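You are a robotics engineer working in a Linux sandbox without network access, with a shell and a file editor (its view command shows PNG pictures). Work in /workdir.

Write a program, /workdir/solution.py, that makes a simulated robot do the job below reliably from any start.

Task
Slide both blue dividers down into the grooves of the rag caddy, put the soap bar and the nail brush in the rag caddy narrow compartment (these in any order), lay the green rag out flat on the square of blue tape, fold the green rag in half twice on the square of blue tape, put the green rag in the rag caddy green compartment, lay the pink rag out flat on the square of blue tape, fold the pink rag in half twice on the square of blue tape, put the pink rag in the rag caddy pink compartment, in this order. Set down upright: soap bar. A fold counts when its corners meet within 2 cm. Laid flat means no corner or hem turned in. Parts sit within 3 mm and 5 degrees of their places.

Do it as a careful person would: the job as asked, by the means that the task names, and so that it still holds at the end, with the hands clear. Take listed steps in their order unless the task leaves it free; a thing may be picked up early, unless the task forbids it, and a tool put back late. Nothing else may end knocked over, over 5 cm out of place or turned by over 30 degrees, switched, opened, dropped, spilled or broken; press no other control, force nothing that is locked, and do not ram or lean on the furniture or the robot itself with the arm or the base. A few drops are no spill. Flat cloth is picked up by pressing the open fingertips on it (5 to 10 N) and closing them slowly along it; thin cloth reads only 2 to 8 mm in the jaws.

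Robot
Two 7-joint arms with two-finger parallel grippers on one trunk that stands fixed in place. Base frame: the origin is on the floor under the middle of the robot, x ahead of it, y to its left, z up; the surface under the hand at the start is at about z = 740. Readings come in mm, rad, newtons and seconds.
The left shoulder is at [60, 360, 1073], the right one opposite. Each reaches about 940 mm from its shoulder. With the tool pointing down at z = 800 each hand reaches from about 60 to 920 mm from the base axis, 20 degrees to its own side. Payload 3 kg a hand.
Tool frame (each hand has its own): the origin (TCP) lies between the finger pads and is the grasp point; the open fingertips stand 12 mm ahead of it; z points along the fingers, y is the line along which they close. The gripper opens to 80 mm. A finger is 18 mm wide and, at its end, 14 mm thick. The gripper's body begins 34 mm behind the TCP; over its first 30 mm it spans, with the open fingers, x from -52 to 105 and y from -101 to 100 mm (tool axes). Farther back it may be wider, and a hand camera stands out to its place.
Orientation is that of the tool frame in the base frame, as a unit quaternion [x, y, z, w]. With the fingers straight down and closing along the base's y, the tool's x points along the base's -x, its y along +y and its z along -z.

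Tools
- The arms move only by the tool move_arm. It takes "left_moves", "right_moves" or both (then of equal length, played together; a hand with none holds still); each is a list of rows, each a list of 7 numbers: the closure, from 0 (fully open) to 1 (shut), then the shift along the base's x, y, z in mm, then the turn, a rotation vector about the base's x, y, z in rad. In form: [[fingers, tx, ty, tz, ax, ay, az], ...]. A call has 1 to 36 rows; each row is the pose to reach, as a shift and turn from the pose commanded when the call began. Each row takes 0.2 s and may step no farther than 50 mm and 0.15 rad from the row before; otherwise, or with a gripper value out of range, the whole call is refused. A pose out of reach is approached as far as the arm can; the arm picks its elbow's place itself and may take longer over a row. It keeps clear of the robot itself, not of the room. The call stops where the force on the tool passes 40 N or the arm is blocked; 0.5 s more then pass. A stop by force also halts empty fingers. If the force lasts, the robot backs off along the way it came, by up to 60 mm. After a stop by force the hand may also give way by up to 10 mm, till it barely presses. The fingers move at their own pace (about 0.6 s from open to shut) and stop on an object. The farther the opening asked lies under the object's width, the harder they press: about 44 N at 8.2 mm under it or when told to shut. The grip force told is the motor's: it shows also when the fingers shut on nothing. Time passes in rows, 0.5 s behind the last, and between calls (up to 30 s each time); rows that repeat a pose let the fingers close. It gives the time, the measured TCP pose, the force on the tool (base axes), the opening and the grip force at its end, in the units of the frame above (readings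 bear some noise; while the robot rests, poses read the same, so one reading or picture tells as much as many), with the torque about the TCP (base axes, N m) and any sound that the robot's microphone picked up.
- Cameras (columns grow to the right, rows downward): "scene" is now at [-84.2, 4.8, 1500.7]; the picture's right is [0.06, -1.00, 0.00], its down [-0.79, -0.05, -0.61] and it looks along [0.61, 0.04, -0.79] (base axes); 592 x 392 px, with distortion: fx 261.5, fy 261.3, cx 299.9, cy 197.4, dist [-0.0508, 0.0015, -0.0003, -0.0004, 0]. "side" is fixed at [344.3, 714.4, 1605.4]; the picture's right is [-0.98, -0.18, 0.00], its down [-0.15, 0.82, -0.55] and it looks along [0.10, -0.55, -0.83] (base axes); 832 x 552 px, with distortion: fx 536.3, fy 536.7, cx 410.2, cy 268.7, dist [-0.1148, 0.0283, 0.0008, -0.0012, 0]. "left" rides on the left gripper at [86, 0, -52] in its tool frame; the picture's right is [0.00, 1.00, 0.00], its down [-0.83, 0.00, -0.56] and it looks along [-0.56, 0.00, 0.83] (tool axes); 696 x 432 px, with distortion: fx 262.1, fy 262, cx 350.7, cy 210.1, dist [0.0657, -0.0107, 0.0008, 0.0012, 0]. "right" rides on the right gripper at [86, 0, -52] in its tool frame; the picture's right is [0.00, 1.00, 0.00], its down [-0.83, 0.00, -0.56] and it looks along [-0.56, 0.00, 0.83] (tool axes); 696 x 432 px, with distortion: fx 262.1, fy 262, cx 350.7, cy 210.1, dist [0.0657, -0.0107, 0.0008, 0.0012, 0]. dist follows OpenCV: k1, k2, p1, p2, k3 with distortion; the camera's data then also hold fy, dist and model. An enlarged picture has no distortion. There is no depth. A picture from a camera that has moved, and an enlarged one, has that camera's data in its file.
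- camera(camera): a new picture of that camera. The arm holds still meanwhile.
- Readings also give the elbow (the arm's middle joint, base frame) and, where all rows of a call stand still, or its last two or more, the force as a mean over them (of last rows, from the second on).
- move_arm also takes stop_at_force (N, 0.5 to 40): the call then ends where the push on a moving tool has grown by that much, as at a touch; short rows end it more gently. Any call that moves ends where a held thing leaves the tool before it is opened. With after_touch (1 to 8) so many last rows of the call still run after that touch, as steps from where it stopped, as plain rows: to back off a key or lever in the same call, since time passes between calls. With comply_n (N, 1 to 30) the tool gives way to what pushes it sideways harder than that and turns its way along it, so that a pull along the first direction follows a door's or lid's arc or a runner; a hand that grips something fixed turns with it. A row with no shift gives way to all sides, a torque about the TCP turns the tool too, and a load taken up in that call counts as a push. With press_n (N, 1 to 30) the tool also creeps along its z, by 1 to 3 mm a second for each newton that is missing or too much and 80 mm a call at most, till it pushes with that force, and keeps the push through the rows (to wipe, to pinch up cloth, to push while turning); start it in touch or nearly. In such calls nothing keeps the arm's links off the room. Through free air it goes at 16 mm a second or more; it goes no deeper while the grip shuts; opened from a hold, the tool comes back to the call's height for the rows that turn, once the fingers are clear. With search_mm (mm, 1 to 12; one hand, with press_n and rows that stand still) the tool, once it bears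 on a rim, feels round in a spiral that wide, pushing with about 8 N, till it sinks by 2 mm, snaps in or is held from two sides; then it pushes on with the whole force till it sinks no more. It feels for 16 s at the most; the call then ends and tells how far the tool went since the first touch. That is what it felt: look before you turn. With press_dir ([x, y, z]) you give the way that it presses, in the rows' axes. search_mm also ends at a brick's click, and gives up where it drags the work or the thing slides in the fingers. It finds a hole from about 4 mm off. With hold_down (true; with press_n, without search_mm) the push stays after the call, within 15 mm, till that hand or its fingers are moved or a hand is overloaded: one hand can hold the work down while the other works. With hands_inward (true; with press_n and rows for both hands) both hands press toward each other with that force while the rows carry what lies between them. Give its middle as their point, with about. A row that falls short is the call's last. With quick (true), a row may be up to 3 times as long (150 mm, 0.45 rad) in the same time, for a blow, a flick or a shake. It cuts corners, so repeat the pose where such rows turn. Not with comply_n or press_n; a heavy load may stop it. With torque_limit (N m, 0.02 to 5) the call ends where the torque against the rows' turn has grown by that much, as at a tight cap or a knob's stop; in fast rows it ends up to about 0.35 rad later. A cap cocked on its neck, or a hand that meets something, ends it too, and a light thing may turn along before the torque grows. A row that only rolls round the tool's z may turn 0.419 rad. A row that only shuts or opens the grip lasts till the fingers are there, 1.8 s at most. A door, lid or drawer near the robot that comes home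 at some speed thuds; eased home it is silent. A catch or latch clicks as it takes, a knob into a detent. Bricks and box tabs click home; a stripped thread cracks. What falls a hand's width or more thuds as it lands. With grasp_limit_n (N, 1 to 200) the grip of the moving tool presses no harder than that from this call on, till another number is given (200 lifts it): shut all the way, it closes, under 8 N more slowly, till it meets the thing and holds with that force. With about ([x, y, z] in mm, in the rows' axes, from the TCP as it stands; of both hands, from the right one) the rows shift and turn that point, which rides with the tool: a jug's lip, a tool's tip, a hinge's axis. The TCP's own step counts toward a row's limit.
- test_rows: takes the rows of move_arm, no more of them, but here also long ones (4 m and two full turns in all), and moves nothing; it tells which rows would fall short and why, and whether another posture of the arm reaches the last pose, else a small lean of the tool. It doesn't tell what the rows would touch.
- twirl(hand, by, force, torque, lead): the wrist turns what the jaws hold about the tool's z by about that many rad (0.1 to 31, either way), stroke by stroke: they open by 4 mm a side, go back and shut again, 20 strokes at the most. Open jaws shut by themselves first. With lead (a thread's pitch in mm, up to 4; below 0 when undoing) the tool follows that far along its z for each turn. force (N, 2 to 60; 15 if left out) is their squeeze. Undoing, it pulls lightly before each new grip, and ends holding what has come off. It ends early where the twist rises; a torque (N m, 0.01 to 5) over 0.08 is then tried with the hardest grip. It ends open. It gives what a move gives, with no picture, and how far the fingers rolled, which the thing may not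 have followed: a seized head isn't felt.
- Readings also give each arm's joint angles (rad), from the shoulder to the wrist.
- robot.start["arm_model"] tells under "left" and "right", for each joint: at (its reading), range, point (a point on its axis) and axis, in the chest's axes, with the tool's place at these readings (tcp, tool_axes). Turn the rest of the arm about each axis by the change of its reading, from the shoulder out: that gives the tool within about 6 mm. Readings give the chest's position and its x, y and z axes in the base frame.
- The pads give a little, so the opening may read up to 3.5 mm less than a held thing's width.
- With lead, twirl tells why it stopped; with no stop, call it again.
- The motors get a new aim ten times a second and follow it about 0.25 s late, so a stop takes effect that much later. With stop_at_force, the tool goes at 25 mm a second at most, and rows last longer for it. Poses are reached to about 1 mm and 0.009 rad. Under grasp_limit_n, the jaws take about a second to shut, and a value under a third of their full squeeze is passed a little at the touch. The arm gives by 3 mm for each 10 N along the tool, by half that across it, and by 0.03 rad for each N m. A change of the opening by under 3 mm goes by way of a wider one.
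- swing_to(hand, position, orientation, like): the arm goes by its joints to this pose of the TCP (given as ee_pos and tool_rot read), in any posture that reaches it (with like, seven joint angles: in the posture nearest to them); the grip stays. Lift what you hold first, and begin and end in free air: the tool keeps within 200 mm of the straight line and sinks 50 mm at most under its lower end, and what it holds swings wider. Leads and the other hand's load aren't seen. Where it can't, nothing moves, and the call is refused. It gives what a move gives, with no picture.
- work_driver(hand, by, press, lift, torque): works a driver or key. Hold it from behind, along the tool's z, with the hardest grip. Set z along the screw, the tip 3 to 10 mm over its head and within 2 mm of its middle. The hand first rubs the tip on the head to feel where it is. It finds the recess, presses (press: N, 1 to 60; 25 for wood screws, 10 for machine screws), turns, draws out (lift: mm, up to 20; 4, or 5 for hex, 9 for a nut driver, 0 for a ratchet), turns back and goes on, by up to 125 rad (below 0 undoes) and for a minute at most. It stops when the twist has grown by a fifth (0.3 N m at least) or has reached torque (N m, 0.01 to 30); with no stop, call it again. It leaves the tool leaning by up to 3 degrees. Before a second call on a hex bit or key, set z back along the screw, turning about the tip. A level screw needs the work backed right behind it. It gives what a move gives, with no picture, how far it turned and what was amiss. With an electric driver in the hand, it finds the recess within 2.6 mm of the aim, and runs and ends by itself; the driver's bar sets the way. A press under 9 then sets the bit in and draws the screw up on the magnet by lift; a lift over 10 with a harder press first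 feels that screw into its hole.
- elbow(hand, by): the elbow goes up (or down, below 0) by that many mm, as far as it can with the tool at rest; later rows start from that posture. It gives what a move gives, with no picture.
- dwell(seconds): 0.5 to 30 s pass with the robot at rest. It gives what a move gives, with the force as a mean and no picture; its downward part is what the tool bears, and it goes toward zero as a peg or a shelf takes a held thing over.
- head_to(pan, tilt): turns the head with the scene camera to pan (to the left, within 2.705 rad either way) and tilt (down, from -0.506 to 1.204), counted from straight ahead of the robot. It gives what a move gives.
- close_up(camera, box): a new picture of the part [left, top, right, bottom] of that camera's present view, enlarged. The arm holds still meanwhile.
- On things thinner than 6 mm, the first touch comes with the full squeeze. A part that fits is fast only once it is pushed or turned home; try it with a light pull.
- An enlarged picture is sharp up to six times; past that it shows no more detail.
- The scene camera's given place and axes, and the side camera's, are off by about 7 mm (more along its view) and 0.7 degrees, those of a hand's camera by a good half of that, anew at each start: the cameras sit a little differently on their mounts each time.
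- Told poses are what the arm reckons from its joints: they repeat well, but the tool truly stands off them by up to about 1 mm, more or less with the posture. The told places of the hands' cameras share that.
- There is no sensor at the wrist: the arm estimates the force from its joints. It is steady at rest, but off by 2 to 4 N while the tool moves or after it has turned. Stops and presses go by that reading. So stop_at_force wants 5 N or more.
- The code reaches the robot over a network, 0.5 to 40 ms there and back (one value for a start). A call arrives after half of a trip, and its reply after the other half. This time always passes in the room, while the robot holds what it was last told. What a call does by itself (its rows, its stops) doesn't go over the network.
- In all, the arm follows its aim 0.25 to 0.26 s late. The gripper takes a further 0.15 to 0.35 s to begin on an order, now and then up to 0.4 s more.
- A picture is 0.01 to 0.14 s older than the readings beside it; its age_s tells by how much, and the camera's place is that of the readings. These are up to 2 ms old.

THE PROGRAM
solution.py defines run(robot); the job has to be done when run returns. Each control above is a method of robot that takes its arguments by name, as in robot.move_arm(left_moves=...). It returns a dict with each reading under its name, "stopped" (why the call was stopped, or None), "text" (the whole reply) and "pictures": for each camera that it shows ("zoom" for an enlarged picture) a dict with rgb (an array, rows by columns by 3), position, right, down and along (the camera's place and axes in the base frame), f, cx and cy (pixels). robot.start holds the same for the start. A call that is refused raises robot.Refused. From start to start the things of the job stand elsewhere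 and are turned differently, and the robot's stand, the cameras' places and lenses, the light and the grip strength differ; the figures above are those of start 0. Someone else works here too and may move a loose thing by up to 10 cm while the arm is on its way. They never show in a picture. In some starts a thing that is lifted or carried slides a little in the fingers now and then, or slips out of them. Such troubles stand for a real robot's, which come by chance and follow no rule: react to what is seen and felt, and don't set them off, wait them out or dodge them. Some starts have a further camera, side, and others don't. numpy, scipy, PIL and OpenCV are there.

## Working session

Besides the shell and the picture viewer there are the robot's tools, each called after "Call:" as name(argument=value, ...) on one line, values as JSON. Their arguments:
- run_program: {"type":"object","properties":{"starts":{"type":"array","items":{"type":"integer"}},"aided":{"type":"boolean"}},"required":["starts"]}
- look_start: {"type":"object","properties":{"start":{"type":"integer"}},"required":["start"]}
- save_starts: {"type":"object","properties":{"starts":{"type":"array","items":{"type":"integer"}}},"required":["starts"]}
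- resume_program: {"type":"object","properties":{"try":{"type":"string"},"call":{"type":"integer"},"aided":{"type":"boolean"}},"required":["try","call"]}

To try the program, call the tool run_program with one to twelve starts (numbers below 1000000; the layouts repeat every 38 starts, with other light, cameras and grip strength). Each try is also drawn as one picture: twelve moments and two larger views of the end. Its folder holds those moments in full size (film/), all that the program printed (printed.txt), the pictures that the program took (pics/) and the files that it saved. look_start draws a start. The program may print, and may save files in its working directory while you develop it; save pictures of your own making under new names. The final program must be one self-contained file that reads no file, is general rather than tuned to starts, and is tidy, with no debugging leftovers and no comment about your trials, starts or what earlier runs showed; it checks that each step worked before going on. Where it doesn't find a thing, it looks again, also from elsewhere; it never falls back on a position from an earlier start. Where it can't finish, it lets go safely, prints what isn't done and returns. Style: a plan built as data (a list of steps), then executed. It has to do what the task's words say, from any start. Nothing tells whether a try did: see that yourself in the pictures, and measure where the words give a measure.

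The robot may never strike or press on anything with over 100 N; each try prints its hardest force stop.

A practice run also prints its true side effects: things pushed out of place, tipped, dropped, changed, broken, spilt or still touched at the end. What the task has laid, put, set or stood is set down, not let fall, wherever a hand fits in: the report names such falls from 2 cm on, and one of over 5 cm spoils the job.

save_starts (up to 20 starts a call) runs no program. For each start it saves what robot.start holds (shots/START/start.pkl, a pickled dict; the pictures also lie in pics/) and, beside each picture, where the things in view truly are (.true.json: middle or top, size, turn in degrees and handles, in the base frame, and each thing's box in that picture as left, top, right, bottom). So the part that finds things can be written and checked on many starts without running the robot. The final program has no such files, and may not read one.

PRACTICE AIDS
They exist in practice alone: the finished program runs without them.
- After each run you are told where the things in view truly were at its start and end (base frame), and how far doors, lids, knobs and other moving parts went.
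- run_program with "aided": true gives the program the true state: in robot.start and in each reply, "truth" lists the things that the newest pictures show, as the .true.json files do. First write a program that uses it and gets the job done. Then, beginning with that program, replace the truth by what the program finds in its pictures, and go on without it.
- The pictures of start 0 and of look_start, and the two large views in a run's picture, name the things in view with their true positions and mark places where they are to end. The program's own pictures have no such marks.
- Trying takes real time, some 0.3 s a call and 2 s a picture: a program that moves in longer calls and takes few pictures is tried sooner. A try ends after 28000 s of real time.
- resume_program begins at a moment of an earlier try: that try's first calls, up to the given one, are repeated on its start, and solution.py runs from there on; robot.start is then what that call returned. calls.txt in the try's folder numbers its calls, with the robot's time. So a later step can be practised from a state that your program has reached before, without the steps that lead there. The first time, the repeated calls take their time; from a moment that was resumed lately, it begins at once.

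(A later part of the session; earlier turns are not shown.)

```bash
cd /workdir/dev; ls; cat x4.py; cat p7_d_fold.py
```

```text
b.sh
build.py
bv.sh
counter
dbg.py
ik.py
ikpose.py
lg.py
lint.py
mkres.py
mont.py
off.py
offv.py
old
p1_base.py
p2_rig.py
p3_fit.py
p4_cal.py
p5_slide.py
p6_parts.py
p6_recover.py
p7_a_see.py
p7_b_hang.py
p7_c_flat.py
p7_d_fold.py
p9_plan.py
p9_run.py
pairs.py
plan_cloth.py
plan_full.py
plan_rigid.py
plan_view.py
plan_x.py
res.sh
res_run.py
rs.sh
scans.py
sum.py
t_air.py
t_arm.py
t_arm2.py
t_b.py
t_brush.py
t_c.py
t_cal.py
t_cal2.py
t_cloth.py
t_cloth2.py
t_dls.py
t_fold.py
t_found.py
t_g.py
t_hem.py
t_hem2.py
t_hull.py
t_j2.py
t_j3.py
t_jaws.py
t_m.py
t_p.py
t_pack.py
t_plan.py
t_s.py
t_sv.py
t_w.py
t_z.py
tr2.py
var.py
x1.py
x2.py
x3.py
x4.py
xlib.py
def fold_x(job, colour, R):
    """Lifts the flat rag along its middle line and lays it down doubled, with its hems away from the robot."""
    rig = job.rig
    corners = np.array([corner.point for corner in open_corners(job.outline)])
    rig.move({h: [Aim(at(eased(h, xy), TABLE + 190), yaw, 0, 0, 40)] for h, (xy, yaw) in side_grips(corners).items()}, rest=1)
    for hand, pair in zip(HANDS, ((0, 3), (1, 2))):
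        found = outline_in(job, rig.look(hand), colour, corners.mean(axis=0), 190, 1.5).corners()
        for k in pair:
            nearest = min(found, key=lambda corner: norm(corner.point - corners[k]), default=None)
            if nearest is None or norm(nearest.point - corners[k]) > 14:
                raise Dropped
            dbg_corner(colour, corners[k], nearest.point)  #D
            if nearest.flaw < 1:
                corners[k] = (corners[k] + nearest.point) / 2
    grips = side_grips(corners)
    half = norm(grips["left"][0] - grips["right"][0]) / 2
    pinch_ridge(rig, grips)
    rolls = {h: R * np.sign(attitude(facing(h), 0, 0.3)[0, 2]) for h in HANDS}
    x, y = max(job.square[0], 440), job.station()[1]
    carry(rig, {h: [height(TABLE + 60, pace=25), height(TABLE + 155, pace=40),
                    Aim((x + 160, y + SIGN[h] * half, TABLE + 150), facing(h), roll=rolls[h])] for h in HANDS})
    ramp = ((160, 132, 1, 48), (60, 88, 1, 30), (-30, 56, 0.9, 30), (-62, 34, 0.42 / R, 12))
    carry(rig, {h: [Aim((x + dx, None, TABLE + dz), roll=share * rolls[h], pace=pace) for dx, dz, share, pace in ramp] for h in HANDS})
    rig.move({h: [Aim(gap=20)] for h in HANDS})
    rig.move({h: [Aim((x - 90, None, TABLE + 58), pace=15), height(TABLE + 120, roll=0)] for h in HANDS})
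    job.rags[colour] = rectangle(HALF / 2 + 20, HALF, (x, y))
    job.outline = see_rag(job, colour)
    depth, length = sorted(cv2.minAreaRect(job.outline.hull.astype(np.float32))[1])
    log('   strip box', round(depth, 1), round(length, 1), round(job.outline.area / RAG ** 2, 3))  #D
    if not (HALF - 14 < depth < HALF + 9 and RAG - 12 < length < RAG + 11 and job.outline.area > 0.455 * RAG ** 2):
        dbg_strip(job.outline, colour, np.r_[job.outline.centre, 0], job.outline.body, np.zeros(2))  #D
        raise Dropped


def fold_y(job, colour, RL, RR):
    """Lifts the doubled rag along its short middle line and lays it down in four layers, with the fold to the left."""
    rig, hem = job.rig, hem_of_strip(job.outline, colour)
    insets, yaws, level = {"left": -114.0, "right": -24.0}, {"left": 0.0, "right": math.pi}, touch_level(-0.38)
    grips = {h: (to_world(hem, vec(insets[h], 0.75 * (SIGN[h] - 1))), yaws[h] + hem[2]) for h in HANDS}
    hover(rig, grips, 40, -0.38)
    gather(rig, grips, level - 2.5, 16)
    rig.move({h: [Aim(gap=40)] for h in HANDS})
    rig.move({h: [height(level + 14, pace=8), Aim(gap=66)] for h in HANDS}, rest=2)
    gather(rig, grips, level - 3.5, 17)
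    clamp(rig, HANDS, 5.5)
    dbg_tips(rig, 'pinched', colour, hem)  #D
    y, rolls = job.square[1] - 30, {"left": RL, "right": RR}
    carry(rig, {h: [height(TABLE + 60, pace=25), height(TABLE + 142, pace=35),
                    Aim((hem[0] + insets[h], y - 120, None), yaws[h], roll=rolls[h], pace=30)] for h in HANDS}, rest=2)
    dbg_tips(rig, 'hung', colour, vec(hem[0], y - 120, 0))  #D
    ramp = ((-115, 122, 1.0), (20, 90, 1.0), (80, 66, 0.8), (125, 36, 0.4))
    carry(rig, {h: [Aim((None, y + dy, TABLE + dz), roll=share * rolls[h], pace=25) for dy, dz, share in ramp] for h in HANDS})
    rig.move({h: [Aim(gap=24)] for h in HANDS})
    rig.move({h: [Aim((None, y + 165, TABLE + 55), pace=12), height(TABLE + 90, roll=0, pace=20)] for h in HANDS})
    dbg_tips(rig, 'laid', colour, vec(hem[0], y, 0))  #D
    rig.move({"right": [Aim((hem[0] + 40, y - 90, TABLE + 190))], "left": [Aim(), Aim((hem[0] - 60, None, TABLE + 190), pitch=0)]})
    job.rags[colour] = rectangle(HALF / 2, HALF / 2, (hem[0] - 64, y + 90))
    see_pack(job, colour)



def exp(job, tag):
    colour = 'green'; _G['job'] = job; _G['cap'] = job.rig.reading['clock'] + 120; _G['loose'] = 1
    job.rags[colour] = job.work_area(); job.outline = see_rag(job, colour)
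    log('tips', attitude(0, -0.38, -0.3)[:, 2], attitude(math.pi, -0.38, 0.55)[:, 2])
    if not on_square(job, open_corners(job.outline)):
        draw_to_square(job, open_corners(job.outline)); job.rags[colour] = job.work_area(); job.outline = see_rag(job, colour)
    fold_x(job, colour, 0.75)
    fold_y(job, colour, -0.7, 0.9)


# ---------------------------------------------------------------- folding a rag and stowing it


def outline_in(job, view, colour, centre, span, z):
    """The outline of the rag, or of as much of it as a hand's picture shows, taken at the height z."""
    top = TopView(view, centre - span, centre + span, TABLE + z, 0.7)
    mask = rag_mask(job, top, colour)
    if mask.sum() < 8000:
        raise Dropped
    return Outline(top, mask)


def side_grips(corners):
    """Where the hands pinch a flat rag in the middle of its left and right hems."""
    ends = {"left": (corners[0] + corners[3]) / 2, "right": (corners[1] + corners[2]) / 2}
    across = unit(ends["left"] - ends["right"])
    return {h: (ends[h] - SIGN[h] * 18 * across, facing(h) + wrap(bearing(across) - QUARTER)) for h in HANDS}


def fold_once(job, colour):
    """Lifts the flat rag along its middle line and lays it down doubled, with its hems away from the robot."""
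    rig = job.rig
    corners = np.array([corner.point for corner in open_corners(job.outline)])
    rig.move({h: [Aim(at(eased(h, xy), TABLE + 190), yaw, 0, 0, 40)] for h, (xy, yaw) in side_grips(corners).items()}, rest=1)
    for hand, pair in zip(HANDS, ((0, 3), (1, 2))):
        found = outline_in(job, rig.look(hand), colour, corners.mean(axis=0), 190, 1.5).corners()
        for k in pair:
            nearest = min(found, key=lambda corner: norm(corner.point - corners[k]), default=None)
            if nearest is None or norm(nearest.point - corners[k]) > 14:
                raise Dropped
            dbg_corner(colour, corners[k], nearest.point)  #D
            if nearest.flaw < 1:
                corners[k] = (corners[k] + nearest.point) / 2
    grips = side_grips(corners)
    half = norm(grips["left"][0] - grips["right"][0]) / 2
    pinch_ridge(rig, grips)
    x, y = max(job.square[0], 440), job.station()[1]
    carry(rig, {h: [height(TABLE + 60, pace=25), height(TABLE + 155, pace=40),
                    Aim((x + 160, y + SIGN[h] * half, TABLE + 150), facing(h))] for h in HANDS})
    ramp = ((160, 132, 48), (60, 85, 30), (-45, 32, 30), (-55, 25, 10))
    carry(rig, {h: [Aim((x + dx, None, TABLE + dz), pace=pace) for dx, dz, pace in ramp] for h in HANDS})
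    rig.move({h: [Aim(gap=20)] for h in HANDS})
    rig.move({h: [Aim((x - 75, None, TABLE + 50), pace=15), height(TABLE + 120)] for h in HANDS})
    job.rags[colour] = rectangle(HALF / 2 + 20, HALF, (x, y))
    job.outline = see_rag(job, colour)
    depth, length = sorted(cv2.minAreaRect(job.outline.hull.astype(np.float32))[1])
    log('   strip box', round(depth, 1), round(length, 1), round(job.outline.area / RAG ** 2, 3))  #D
    if not (HALF - 14 < depth < HALF + 9 and RAG - 12 < length < RAG + 11 and job.outline.area > 0.455 * RAG ** 2):
        dbg_strip(job.outline, colour, np.r_[job.outline.centre, 0], job.outline.body, np.zeros(2))  #D
        raise Dropped


def hem_of_strip(outline, colour):
    """The middle of the doubled rag's far edge and that edge's slant, as a pose."""
    far = outline.edge[(outline.edge[:, 0] > outline.centre[0] + 25) & (np.abs(outline.edge[:, 1] - outline.centre[1]) < 105)]
    slant = -math.atan(np.polyfit(far[:, 1], far[:, 0], 1)[0])
    pose = np.r_[far.mean(axis=0), slant]
    own = to_own(pose, outline.body)
    sides = np.percentile(own[(own[:, 0] > -45) & (own[:, 0] < -5), 1], (1, 99))
    dbg_strip(outline, colour, pose, own, sides)  #D
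    return np.r_[to_world(pose, vec(0, sides.mean())), slant]


def fold_again(job, colour):
    """Lifts the doubled rag along its short middle line and lays it down in four layers, with the fold to the left."""
    rig, hem = job.rig, hem_of_strip(job.outline, colour)
    insets, yaws, level = {"left": -114.0, "right": -24.0}, {"left": 0.0, "right": math.pi}, touch_level(-0.38)
    grips = {h: (to_world(hem, vec(insets[h], 0.75 * (SIGN[h] - 1))), yaws[h] + hem[2]) for h in HANDS}
    hover(rig, grips, 40, -0.38)
    gather(rig, grips, level - 2.5, 16)
    rig.move({h: [Aim(gap=40)] for h in HANDS})
    rig.move({h: [height(level + 14, pace=8), Aim(gap=66)] for h in HANDS}, rest=2)
    gather(rig, grips, level - 3.5, 17)
    clamp(rig, HANDS, 5.5)
    dbg_tips(rig, 'pinched', colour, hem)  #D
    y, rolls = job.square[1] - 30, {"left": -0.3, "right": 0.55}
    carry(rig, {h: [height(TABLE + 60, pace=25), height(TABLE + 142, pace=35),
                    Aim((hem[0] + insets[h], y - 120, None), yaws[h], roll=rolls[h], pace=30)] for h in HANDS}, rest=2)
    dbg_tips(rig, 'hung', colour, vec(hem[0], y - 120, 0))  #D
    ramp = ((-115, 122, 1.0), (20, 90, 1.0), (80, 62, 0.75), (125, 34, 0.4))
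    carry(rig, {h: [Aim((None, y + dy, TABLE + dz), roll=share * rolls[h], pace=25) for dy, dz, share in ramp] for h in HANDS})
    rig.move({h: [Aim(gap=24)] for h in HANDS})
    rig.move({h: [Aim((None, y + 165, TABLE + 55), pace=12), height(TABLE + 90, roll=0, pace=20)] for h in HANDS})
    dbg_tips(rig, 'laid', colour, vec(hem[0], y, 0))  #D
    rig.move({"right": [Aim((hem[0] + 40, y - 90, TABLE + 190))], "left": [Aim(), Aim((hem[0] - 60, None, TABLE + 190), pitch=0)]})
    job.rags[colour] = rectangle(HALF / 2, HALF / 2, (hem[0] - 64, y + 90))
    see_pack(job, colour)


def see_pack(job, colour):
    """The twice folded rag from straight above. It has to be as small and as square as it is when its corners meet."""
    centre = see_rag(job, colour).centre
    job.rig.travel("left", centre + (42, 0), TABLE + 145, 0.0, 0.59, gap=80)
    pack = outline_in(job, job.rig.look("left"), colour, centre, 120, 6)
    dbg_pack(pack, colour); dbg_packzoom(job, pack, colour)  #D
    short, long = sorted(cv2.minAreaRect(pack.hull.astype(np.float32))[1])
    log('   pack box', round(short, 1), round(long, 1), 'fill', round(pack.area / short / long, 3))  #D
    if _G.get('loose') and long < 165: return pack  #D
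    if not (HALF - 14 < short < HALF + 17 and long < HALF + 23 and pack.area > 0.85 * short * long):
        raise Dropped
    return pack


def way_in(middle, across):
    """The way along which the left hand best draws a rag into the compartment, and the hand's yaw for it."""
    def ease(way):
        yaw = easy_yaw("left", middle, bearing(way) - QUARTER, 2 * math.pi)
        room = min(min(200 * wrist_room("left", xy, yaw), reach_of("left", xy) - 300, 820 - reach_of("left", xy), 90)
                   for xy in (middle - 135 * way, middle + 60 * way))
        return room - 10 * abs(yaw), way, yaw

    return max((ease(side * heading(across)) for side in (-1, 1)), key=lambda choice: choice[0])[1:]


def stow(job, colour):
    """Takes the folded rag at its fold, draws it over the caddy's wall and lets it down in its compartment."""
    rig, caddy = job.rig, job.caddy
    locate(job, caddy, "left")
    place_caddy(job)
    for gap in (40, 48, 56):
        pack = see_pack(job, colour)
        grip = vec(np.mean(pack.extent(vec(1, 0))), pack.extent(vec(0, 1))[1] + 14 - gap / 2)
        rig.travel("left", grip, TABLE + 35, 0.0, 0.0, -0.06, gap)
        press(rig, {"left": grip}, TOUCH + 2)
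        rig.go("left", Aim(gap=16))
        clamp(rig, ["left"], 2)
        dbg_hand(rig, 'left', 'pack pinched', colour)  #D
        if rig.width("left") > 3:
            break
        open_hands(rig, ["left"], gap)
    middle = caddy.spot((0, MATS[colour]))
    way, yaw = way_in(middle, caddy.pose[2])
    carry(rig, {"left": [Aim((None, grip[1] - 30, TABLE + 80), roll=0, pace=25), Aim((None, grip[1] - 60, TABLE + 165), pace=30),
                         height(TABLE + 205), Aim(at(middle - 135 * way, TABLE + 205), yaw, gentle=True),
                         height(TABLE + 155, pace=25)]}, rest=2)
    dbg_hand(rig, 'left', 'pack hung', colour)  #D
    ramp = ((-110, 145), (-40, 105), (20, 85), (58, 60), (60, 32))
    carry(rig, {"left": [Aim(at(middle + s * way, TABLE + dz), pace=20) for s, dz in ramp]})
    dbg_hand(rig, 'left', 'pack down', colour)  #D
    rig.go("left", Aim(at(middle + 54 * way, TABLE + 32), gap=18))
    rig.go("left", height(TABLE + 90, pace=25), height(TABLE + 160, gap=80))
    job.rags.pop(colour, None)
    if not is_stowed(job, colour):
        raise Dropped


def is_stowed(job, colour):
    """Whether nothing of the rag shows on the walls round its compartment."""
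    caddy, y = job.caddy, MATS[colour]
    locate(job, caddy, "left")
    view = job.rig.wide["left"]
    keep([view], 'stowed', caddy=caddy.pose, colour=colour); dbg_spread('STOWED', colour, caddy.pose, (0, y))  #D
    steps = np.arange(-80, 81, 2)
    ends = [(groove, FLOOR + 2 * DIVIDER[2]) for groove in GROOVES] + [(-196.5, RIM)]
    walls = [lattice((-86.5, 86.5), y + steps, (RIM,))] + [lattice(steps, (end,), (z,)) for end, z in ends if abs(end - y) < 90]
    tint = view.tint(view.sample(view.project(carried(frame_of(caddy.pose), np.concatenate(walls)))[None]))
    log('   on the walls', np.count_nonzero(has_colour(tint, colour)))  #D
    return np.count_nonzero(has_colour(tint, colour)) < 12
```

```bash
cd /workdir/dev; cat p9_plan.py p9_run.py plan_cloth.py b.sh res.sh; wc -l p*.py; cat dbg.py
```

```text
# ---------------------------------------------------------------- the plan

# If a step fails, the work is taken up again back steps before it, till the step has had its tries.
Step = collections.namedtuple("Step", "title action arguments back tries", defaults=((), 0, 2))


def take_stock(job):
    survey(job, job.caddy, job.board)
    for colour in MATS:
        sight_rag(job, colour)


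def make_plan(job):
    plan = [
        Step("find the square of tape", find_square),
        Step("find the caddy, the board and the rags", take_stock),
        Step("slide the caddy clear of the square", place_caddy),
        Step("bring the board within reach", fetch_board),
        Step("measure the caddy", learn_caddy),
        Step("slide the first divider into its grooves", install, (job.dividers[0], seat_divider, GROOVES[0])),
        Step("slide the second divider into its grooves", install, (job.dividers[1], seat_divider, GROOVES[1])),
        Step("put the nail brush in the narrow compartment", install, (job.brush, stand_brush, -22.0)),
        Step("stand the soap bar in the narrow compartment", install, (job.soap, stand_soap, 33.0)),
    ]
    for colour in ("green", "pink"):
        plan += [
            Step(f"lay the {colour} rag out flat", lay_flat, (colour,)),
            Step(f"fold the {colour} rag in half", fold_once, (colour,), 1, 6),
            Step(f"fold the {colour} rag in half again", fold_again, (colour,), 2, 6),
            Step(f"put the {colour} rag in its compartment", stow, (colour,), 3, 4),
        ]
    return plan + [Step("slide the board and the caddy back", put_back)]


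def let_go(job, step):
    """Sets down whatever the hands hold after a step has failed, and takes them away."""
    if step.action in (lay_flat, fold_once, fold_again, stow):
        set_down_cloth(job)
        job.rags.pop(step.arguments[0], None)
    elif step.action is install:
        empty_hands(job)
    else:
        open_hands(job.rig, HANDS, 80)
    job.rig.park()


def attempt(job, action, *arguments):
    """Runs an action. Returns what went wrong, or None."""
    try:
        action(job, *arguments)
    except Dropped:
        log('SETBACK', action.__name__, job.rig.width('left'), job.rig.width('right'))  #D
        return "the thing slipped, or did not come to lie as it should"
    except Exception as error:
        import traceback; log('TROUBLE' if isinstance(error, Trouble) else 'CRASH ' + traceback.format_exc(), error)  #D
        return str(error) or type(error).__name__
    return None


def run(robot):
    dbg_truth(robot.start)  #D
    job = Job(robot)
    _G['job'] = job  #D
    plan, failures, index = make_plan(job), collections.Counter(), 0
    while index < len(plan):
        step = plan[index]
        log('=====', step.title); dbg_state(job)  #D
        fault = attempt(job, step.action, *step.arguments)
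        if fault is None:
            index += 1
            continue
        attempt(job, let_go, step)
        failures[index] += 1
        if failures[index] >= step.tries:
            print(f"Stopped at '{step.title}': {fault}.")
            print("Not done:", "; ".join(later.title for later in plan[index:-1] or plan[-1:]) + ".")
            if index < len(plan) - 1 and attempt(job, put_back):
                print(f"Also not done: {plan[-1].title}.")
            break
        index -= step.back
    job.rig.park()
    job.rig.look('scene'); log('done'); dbg_end(job)  #D
_run = run  #D
def run(robot):  #D
    try: _run(robot)  #D
    except Cap: pass  #D


# ---------------------------------------------------------------- the plan

# If a step fails, the work is taken up again back steps before it, till the step has had its tries.
Step = collections.namedtuple("Step", "title action arguments back tries", defaults=((), 0, 2))


def take_stock(job):
    survey(job, job.caddy, job.board)
    for colour in MATS:
        sight_rag(job, colour)


def make_plan(job):
    plan = [
        Step("find the square of tape", find_square),
        Step("find the caddy, the board and the rags", take_stock),
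        Step("slide the caddy clear of the square", place_caddy),
        Step("measure the caddy", learn_caddy),
    ]
    for colour in ("green", "pink"):
        plan += [
            Step(f"lay the {colour} rag out flat", lay_flat, (colour,)),
            Step(f"fold the {colour} rag in half", fold_once, (colour,), 1, 6),
            Step(f"fold the {colour} rag in half again", fold_again, (colour,), 2, 6),
            Step(f"put the {colour} rag in its compartment", stow, (colour,), 3, 4),
        ]
    return plan + [Step("slide the board and the caddy back", put_back)]
_G['cap'] = 1100
#!/bin/bash
cd /workdir/dev; python3 build.py p1_base.py dbg.py p2_rig.py p3_fit.py p4_cal.py p5_slide.py p6_parts.py p6_recover.py $(ls p7_*.py p8_*.py 2>/dev/null) ${1:-p9_plan.py} p9_run.py
#!/bin/bash
cd /workdir/dev; e=$1; shift; python3 mkres.py "$@" > res_run.py; python3 build.py p1_base.py dbg.py p2_rig.py p3_fit.py p4_cal.py p5_slide.py p6_parts.py p6_recover.py $(ls p7_*.py p8_*.py 2>/dev/null) xlib.py $e res_run.py; python3 lint.py
   267 p1_base.py
   288 p2_rig.py
   205 p3_fit.py
    30 p4_cal.py
   339 p5_slide.py
   310 p6_parts.py
   329 p6_recover.py
   250 p7_a_see.py
   233 p7_b_hang.py
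   220 p7_c_flat.py
   160 p7_d_fold.py
    34 p9_plan.py
    54 p9_run.py
    25 pairs.py
    30 plan_cloth.py
    35 plan_full.py
    22 plan_rigid.py
    32 plan_view.py
    73 plan_x.py
  2936 total


import time, pickle
_log = open('log.txt', 'w')
_arms = open('arms.txt', 'w')
_G = {'n': 0, 'truth': {}, 'clock': 0, 'calls': 0}
np.set_printoptions(precision=1, suppress=True, linewidth=200)
def log(*a):
    print(f"{_G['clock']:.0f}s c{_G['calls']}", *a, file=_log, flush=True)
class Cap(BaseException): pass
def dbg_reply(rig, control, reply):
    if reply.get('clock', 0) > _G.get('cap', 1e9): log('CAP'); print('CAP'); raise Cap
    _G['calls'] += 1
    _G['clock'] = reply.get('clock', _G['clock'])
    if reply.get('stopped'): log('   STOP', reply['stopped'][8:75])
    extra = [l for l in reply['text'].split('\n') if control == 'move_arm' and not l.startswith(('clock', 'left_', 'right_', 'chest', 'head', 'left joints', 'right joints', 'stopped', 'hardest', 'stops so'))]
    if extra: log('   TEXT', ' | '.join(extra)[:220])
    dbg_truth(reply)
    if control in ('move_arm', 'elbow', 'swing_to'):
        print(_G['calls'], control, *[f"{h[0]} {rig.place(h).round().astype(int).tolist()} e{np.round(reply[h + '_elbow']).astype(int).tolist()} s{rig.arms[h].elbow(rig.joints(h))[1]:.0f} q{rig.joints(h).round(2).tolist()}" for h in HANDS], file=_arms, flush=True)
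def dbg_truth(reply):
    if reply.get('truth'):
        _G['truth'].pop('dividers', None) if any(t['name'] == 'divider' for t in reply['truth']) else None
        for t in reply['truth']:
            if t['name'] == 'divider': _G['truth'].setdefault('dividers', []).append(t)
            else: _G['truth'][t['name']] = t
def tpose(name):
    t = _G['truth'].get(name)
    return vec(*(t.get('centre') or t['top'])[:2], math.radians(t['yaw'])) if t else None
def dbg_pose(tag, name, *poses):
    t = tpose(name)
    log(tag, name, _G.get('fit'), *[np.r_[p[:2], math.degrees(p[2])] if t is None else np.r_[p[:2] - t[:2], math.degrees(wrap(p[2] - t[2]))] for p in poses])
def dbg_box(tag, name, placed):
    ts = _G['truth'].get('dividers', []) if name == 'divider' else [_G['truth'][name]] if name in _G['truth'] else []
    t = min(ts, key=lambda t: norm(t['centre'] - placed[:3, 3])) if ts else None
    log(tag, name, _G.get('fit'), placed[:3, 3], 'tilt', round(math.degrees(math.acos(min(1, placed[2, 2]))), 1), *(['err', placed[:3, 3] - t['centre'], 'true tilt', t['tilt']] if t else []))
def say(rig, tag, *hands):
    log(tag, *[f"| {h[0]} p{rig.place(h)} y{math.degrees(rig.state(h)[3]):.1f} F{rig.force(h)} w{rig.width(h)}" for h in hands or HANDS])
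def true_rag(colour):
    t = _G['truth'].get(colour + ' rag')
    if not t: return None
    c = np.array(t['own_corners'])
    log('      TRUE', colour, c.astype(int).tolist(), 'sides', np.round(np.linalg.norm(c - np.roll(c, -1, 0), axis=1)).astype(int).tolist(), 'open', t['lies_open'], 'top', t['top_z'])
    return c
def dbg_top(top, tag, lines=(), dots=(), colour=None):
    im = np.ascontiguousarray(np.clip(top.rgb * top.seen[..., None], 0, 255).astype(np.uint8)[::-1, ::-1, ::-1])
    def px(P):
        c = top.cells(np.array(P)); return np.rint(np.stack([top.seen.shape[1] - 1 - c[..., 1], top.seen.shape[0] - 1 - c[..., 0]], -1)).astype(np.int32)
    for l in lines: cv2.polylines(im, [px(l)], True, (255, 255, 255), 1)
    for d in dots: cv2.circle(im, tuple(px(d).tolist()), 4, (0, 0, 255), -1)
    t = _G['truth'].get(str(colour) + ' rag')
    for i, c in enumerate(t['own_corners'] if t else []):
        cv2.circle(im, tuple(px(c).tolist()), 3, (0, 0, 0), 1); cv2.putText(im, str(i), tuple((px(c) + 4).tolist()), 0, 0.45, (0, 0, 0))
    _G['n'] += 1
    cv2.putText(im, f"{_G['n']} {tag}", (4, im.shape[0] - 6), 0, 0.6, (0, 255, 255), 2)
    cv2.imwrite(f"d{_G['n']:02d}_{tag.split()[0]}.jpg", im)
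def keep(views, tag, **more):
    out = [dict(rgb=v.rgb.astype(np.uint8), camera=v.camera, view=dict(position=v.place, right=v.axes[0], down=v.axes[1], along=v.axes[2], f=v.focal[0], fy=v.focal[1], cx=v.centre[0], cy=v.centre[1], dist=v.dist), wood=v.wood, truth=dict(_G['truth']), **more) for v in views]
    _G['n'] += 1
    pickle.dump(out, open(f"k{_G['n']:02d}_{tag}.pkl", 'wb'))
def dbg_state(job):
    rig = job.rig
    st = dict(fix={k: v.tolist() for k, v in rig.fix.items()}, wood={k: v.tolist() for k, v in rig.wood.items()}, gap=rig.gap,
              square=None if job.square is None else job.square.tolist(), things=[(None if t.pose is None else t.pose.tolist(), None if t.home is None else t.home.tolist()) for t in (job.caddy, job.board)])
    _G.setdefault('states', {})[_G['calls']] = st
    pickle.dump(_G['states'], open('states.pkl', 'wb'))
def dbg_name(tag, ext='jpg'):
    _G['n'] += 1
    return f"d{_G['n']:02d}_{tag}.{ext}"
def dbg_outline(o, colour, corners, hems):
    c = true_rag(colour)
    cc = [k.point for k in o.corners() if k.flaw < 1]
    err = [] if c is None else [np.round(min((p - k[:2] for k in c), key=norm)).astype(int).tolist() for p in cc]
    log(f'OUTLINE area {o.area / RAG ** 2:.3f} corners {len(cc)} err {err} hems {len(hems)} flat {corners is not None}')
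    dbg_top(o.top, f'outline {o.area / RAG ** 2:.2f} h{len(hems)}', [], cc, colour)
    pickle.dump(dict(rgb=o.top.rgb.astype(np.uint8), tint=o.top.tint.astype(np.float16), low=o.top.low, truth=c, colour=colour), open(f"d{_G['n']:02d}_top.pkl", 'wb'))
def dbg_scan(profiles, fit, colour):
    tr = []
    for p in profiles:
        if p.truth:
            k = np.array(p.truth['own_corners']); tr.append(to_own(p.pose, k[np.argmin(k[:, 2])]))
    log('SCAN length', round(HANG_Z - fit.x[2]), 'tip', fit.x, 'miss', np.abs(fit.fun).max().round(1), *(['true', np.mean(tr, 0), np.ptp(tr, axis=0), 'corner drops', np.sort(HANG_Z - k[:, 2]).astype(int)] if tr else []))
    ims = []
    for p in profiles:
        im = np.ascontiguousarray(np.clip(p.rgb, 0, 255).astype(np.uint8)[::-1, :, ::-1])
        cv2.drawContours(im, cv2.findContours(p.mask[::-1].astype(np.uint8), cv2.RETR_EXTERNAL, cv2.CHAIN_APPROX_NONE)[0], -1, (255, 255, 255), 1)
        ims.append(im[:, 70:-70])
    im = np.zeros((300, 200, 3), np.uint8)
    for dz, col in ((56, (0, 0, 200)), (36, (0, 160, 0)), (17, (255, 80, 0))):
        for c in section(profiles, fit.x, dz): cv2.circle(im, (int(100 + c[0]), int(150 - c[1])), 1, col, -1)
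    for e, w in hems_of(section(profiles, fit.x, 56)): cv2.line(im, (int(100 + e[0]), int(150 - e[1])), (int(100 + e[0] + 20 * w[0]), int(150 - e[1] - 20 * w[1])), (255, 255, 255))
    cv2.circle(im, (100, 150), 2, (0, 255, 255), -1); cv2.circle(im, (int(100 + fit.x[0]), int(150 - fit.x[1])), 2, (255, 255, 255), -1)
    name = dbg_name('scan'); cv2.imwrite(name, np.hstack(ims + [im]))
    pickle.dump([{k: (v.astype(np.uint8) if k == 'rgb' else v) for k, v in p.__dict__.items()} for p in profiles], open(name[:-3] + 'pkl', 'wb'))
def dbg_took(rig, free, colour, before, profile, goal, miss):
    after = rig.look(free); t = _G['truth'].get(colour + ' rag')
    log('TOOK', free, 'w', rig.width(free), 'miss', miss, 'off', rig.place(free) - goal, 'corners at', np.sort(np.linalg.norm(np.array(t['own_corners']) - rig.place(free), axis=1)).astype(int) if t else '')
    ims = [cv2.resize(v.rgb[::-1, 150:-150, ::-1].astype(np.uint8), (275, 300)) for v in (before, after)]
    cv2.imwrite(dbg_name('took'), np.hstack([np.ascontiguousarray(np.clip(profile.rgb, 0, 255).astype(np.uint8)[::-1, 70:-70, ::-1])] + ims))
def dbg_side(rig, middle):
    v = rig.zoom('scene', box_corners(vec(10, 200, 160), middle - (0, 0, 130)))
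    cv2.imwrite(dbg_name('spread'), v.rgb[..., ::-1].astype(np.uint8))
def dbg_corner(colour, before, after):
    t = _G['truth'].get(colour + ' rag')
    if t: log('   corner err scene', *[min((p - np.array(k[:2]) for k in t['own_corners']), key=norm) for p in (before, after)])
def dbg_spread(tag, colour, pose=None, own=(0, 0)):
    t = _G['truth'].get(colour + ' rag')
    if not t: return
    c = np.array(t['own_corners']); c = c if pose is None else to_own(pose, c) - (*own, TABLE)
    c = c[np.argsort(c[:, 2])]
    log(tag, colour, 'spread', np.linalg.norm(c[:, None] - c[None], axis=2).max().round(1), c.round().astype(int).tolist(), 'top', t['top_z'], 'open', t['lies_open'])
def dbg_strip(o, colour, pose, own, sides):
    t = _G['truth'].get(colour + ' rag')
    if t:
        c = to_own(pose, np.array(t['own_corners'])) - (0, sides.mean(), TABLE); c = c[np.lexsort((c[:, 2], c[:, 1] > 0))]
        log('FOLD1 miss', c[1] - c[0], c[3] - c[2], 'corners', c.round().astype(int).tolist(), 'top', t['top_z'])
    log('   strip slant', round(pose[2], 3), 'x', np.percentile(own[:, 0], (0.5, 99.5)), 'y', np.ptp(sides).round(1), 'area', round(o.area / RAG ** 2, 3))
    dbg_top(o.top, 'strip', [], [], colour)
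    pickle.dump(dict(rgb=o.top.rgb.astype(np.uint8), tint=o.top.tint.astype(np.float16), low=o.top.low, step=o.top.step, truth=t, colour=colour), open(f"d{_G['n']:02d}_strip.pkl", 'wb'))
def dbg_pack(o, colour):
    ex, ey = o.extent(vec(1, 0)), o.extent(vec(0, 1))
    dbg_spread('FOLD2', colour, vec(ex[1], ey[0], 0))
    log('   pack', np.ptp(ex).round(1), np.ptp(ey).round(1), 'area', round(o.area / RAG ** 2, 3))
    dbg_top(o.top, 'pack', [], [], colour)
    pickle.dump(dict(rgb=o.top.rgb.astype(np.uint8), tint=o.top.tint.astype(np.float16), low=o.top.low, step=o.top.step, truth=_G['truth'].get(colour + ' rag'), colour=colour), open(f"d{_G['n']:02d}_pack.pkl", 'wb'))
def dbg_drop(job, hold):
    if not _G.get('drops'): return
    rng = _G.setdefault('rng', np.random.default_rng(int(abs(job.rig.robot.start['left_ee_pos'][0] * 10))))
    _G.setdefault('which', [job.dividers[rng.integers(2)], (job.brush, job.soap)[rng.integers(2)]])
    part = hold.part
    if part not in _G['which']: return
    _G['which'].remove(part)
    hold.lift()
    own = (0, GROOVES[job.dividers.index(part)]) if part.half is DIVIDER else (0, NARROW)
    goal = part.standing(job.caddy.pose, own, 0 if part.half is DIVIDER else QUARTER)
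    share = rng.choice([0.0, 0.3, 0.5, 0.8, 1.0])
    here = job.rig.state('left'); there = hold.aim(goal, 72).after(here)
    s = here + share * (there - here)
    hold.go(Aim(s[:3], s[3], rng.uniform(-0.3, 0.3), rng.uniform(-0.25, 0.25)))
    job.rig.go('left', Aim(gap=60), rest=2)
    log('DELIBERATE', part.name, share)
    raise Dropped
def dbg_found(part, placed, strength, sights):
    ts = _G['truth'].get('dividers', []) if part.name == 'divider' else [_G['truth'][part.name]] if part.name in _G['truth'] else []
    t = min(ts, key=lambda t: norm(t['centre'] - placed[:3, 3])) if ts else None
    long = placed[:3, int(np.argmax(part.half))]
    log('FOUND', part.name, round(strength, 2), placed[:3, 3], 'up', placed[2, :3].round(2).tolist(), 'yaw', round(math.degrees(bearing(long))), *(['err', placed[:3, 3] - t['centre'], 'true yaw', t['yaw'], 'tilt', t['tilt']] if t else []))
    ims = []
    for view, picture in sights:
        im = np.ascontiguousarray(view.rgb[..., ::-1].astype(np.uint8)); c = np.rint(view.project(carried(placed, box_corners(part.half)))).astype(int)
        for i, j in itertools.combinations(range(8), 2):
            if i ^ j in (1, 2, 4): cv2.line(im, tuple(c[i].tolist()), tuple(c[j].tolist()), (0, 0, 255), 1)
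        ims.append(im[:, 100:-100])
    cv2.imwrite(dbg_name('found'), np.vstack([np.hstack(ims[:2]), np.hstack(ims[2:])]))
    keep([v for v, _ in sights], 'found', part=part.name, caddy=_G['job'].caddy.pose, board=_G['job'].board.pose, square=_G['job'].square)
def dbg_end(job):
    for colour in MATS: dbg_spread('END', colour, job.caddy.pose, (0, MATS[colour]))
def dbg_tips(rig, tag, colour, pose):
    v = rig.look('right'); t = _G['truth'].get(colour + ' rag')
    keep([v], tag, colour=colour)
    if t:
        own = to_own(pose, np.array(t['own_corners'])) - (0, 0, TABLE)
        if tag == 'pinched': _G['order'] = np.lexsort((own[:, 0] * np.sign(-own[:, 1]), own[:, 1] < 0))
        log('  ', tag, own[_G.get('order', range(4))].round().astype(int).tolist())
def dbg_hand(rig, hand, tag, colour=None):
    if not _G.get('shots'): return
    v = rig.look(hand)
    im = np.ascontiguousarray(v.rgb[..., ::-1].astype(np.uint8)); cv2.putText(im, tag, (4, im.shape[0] - 8), 0, 0.9, (0, 255, 255), 2)
    cv2.imwrite(dbg_name('shot'), im)
    t = _G['truth'].get(str(colour) + ' rag')
    if t: log('  ', tag, to_own(rig.state(hand)[[0, 1, 3]], np.array(t['own_corners'])).round().astype(int).tolist(), 'w', rig.width(hand), 'z', rig.place(hand)[2])
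def dbg_packzoom(job, o, colour):
    c = vec(o.extent(vec(1, 0))[1] - 14, o.extent(vec(0, 1))[0] + 14, TABLE + 5)
    keep([job.rig.zoom('left', box_corners(vec(36, 36, 2), c))], 'corner', colour=colour)
```

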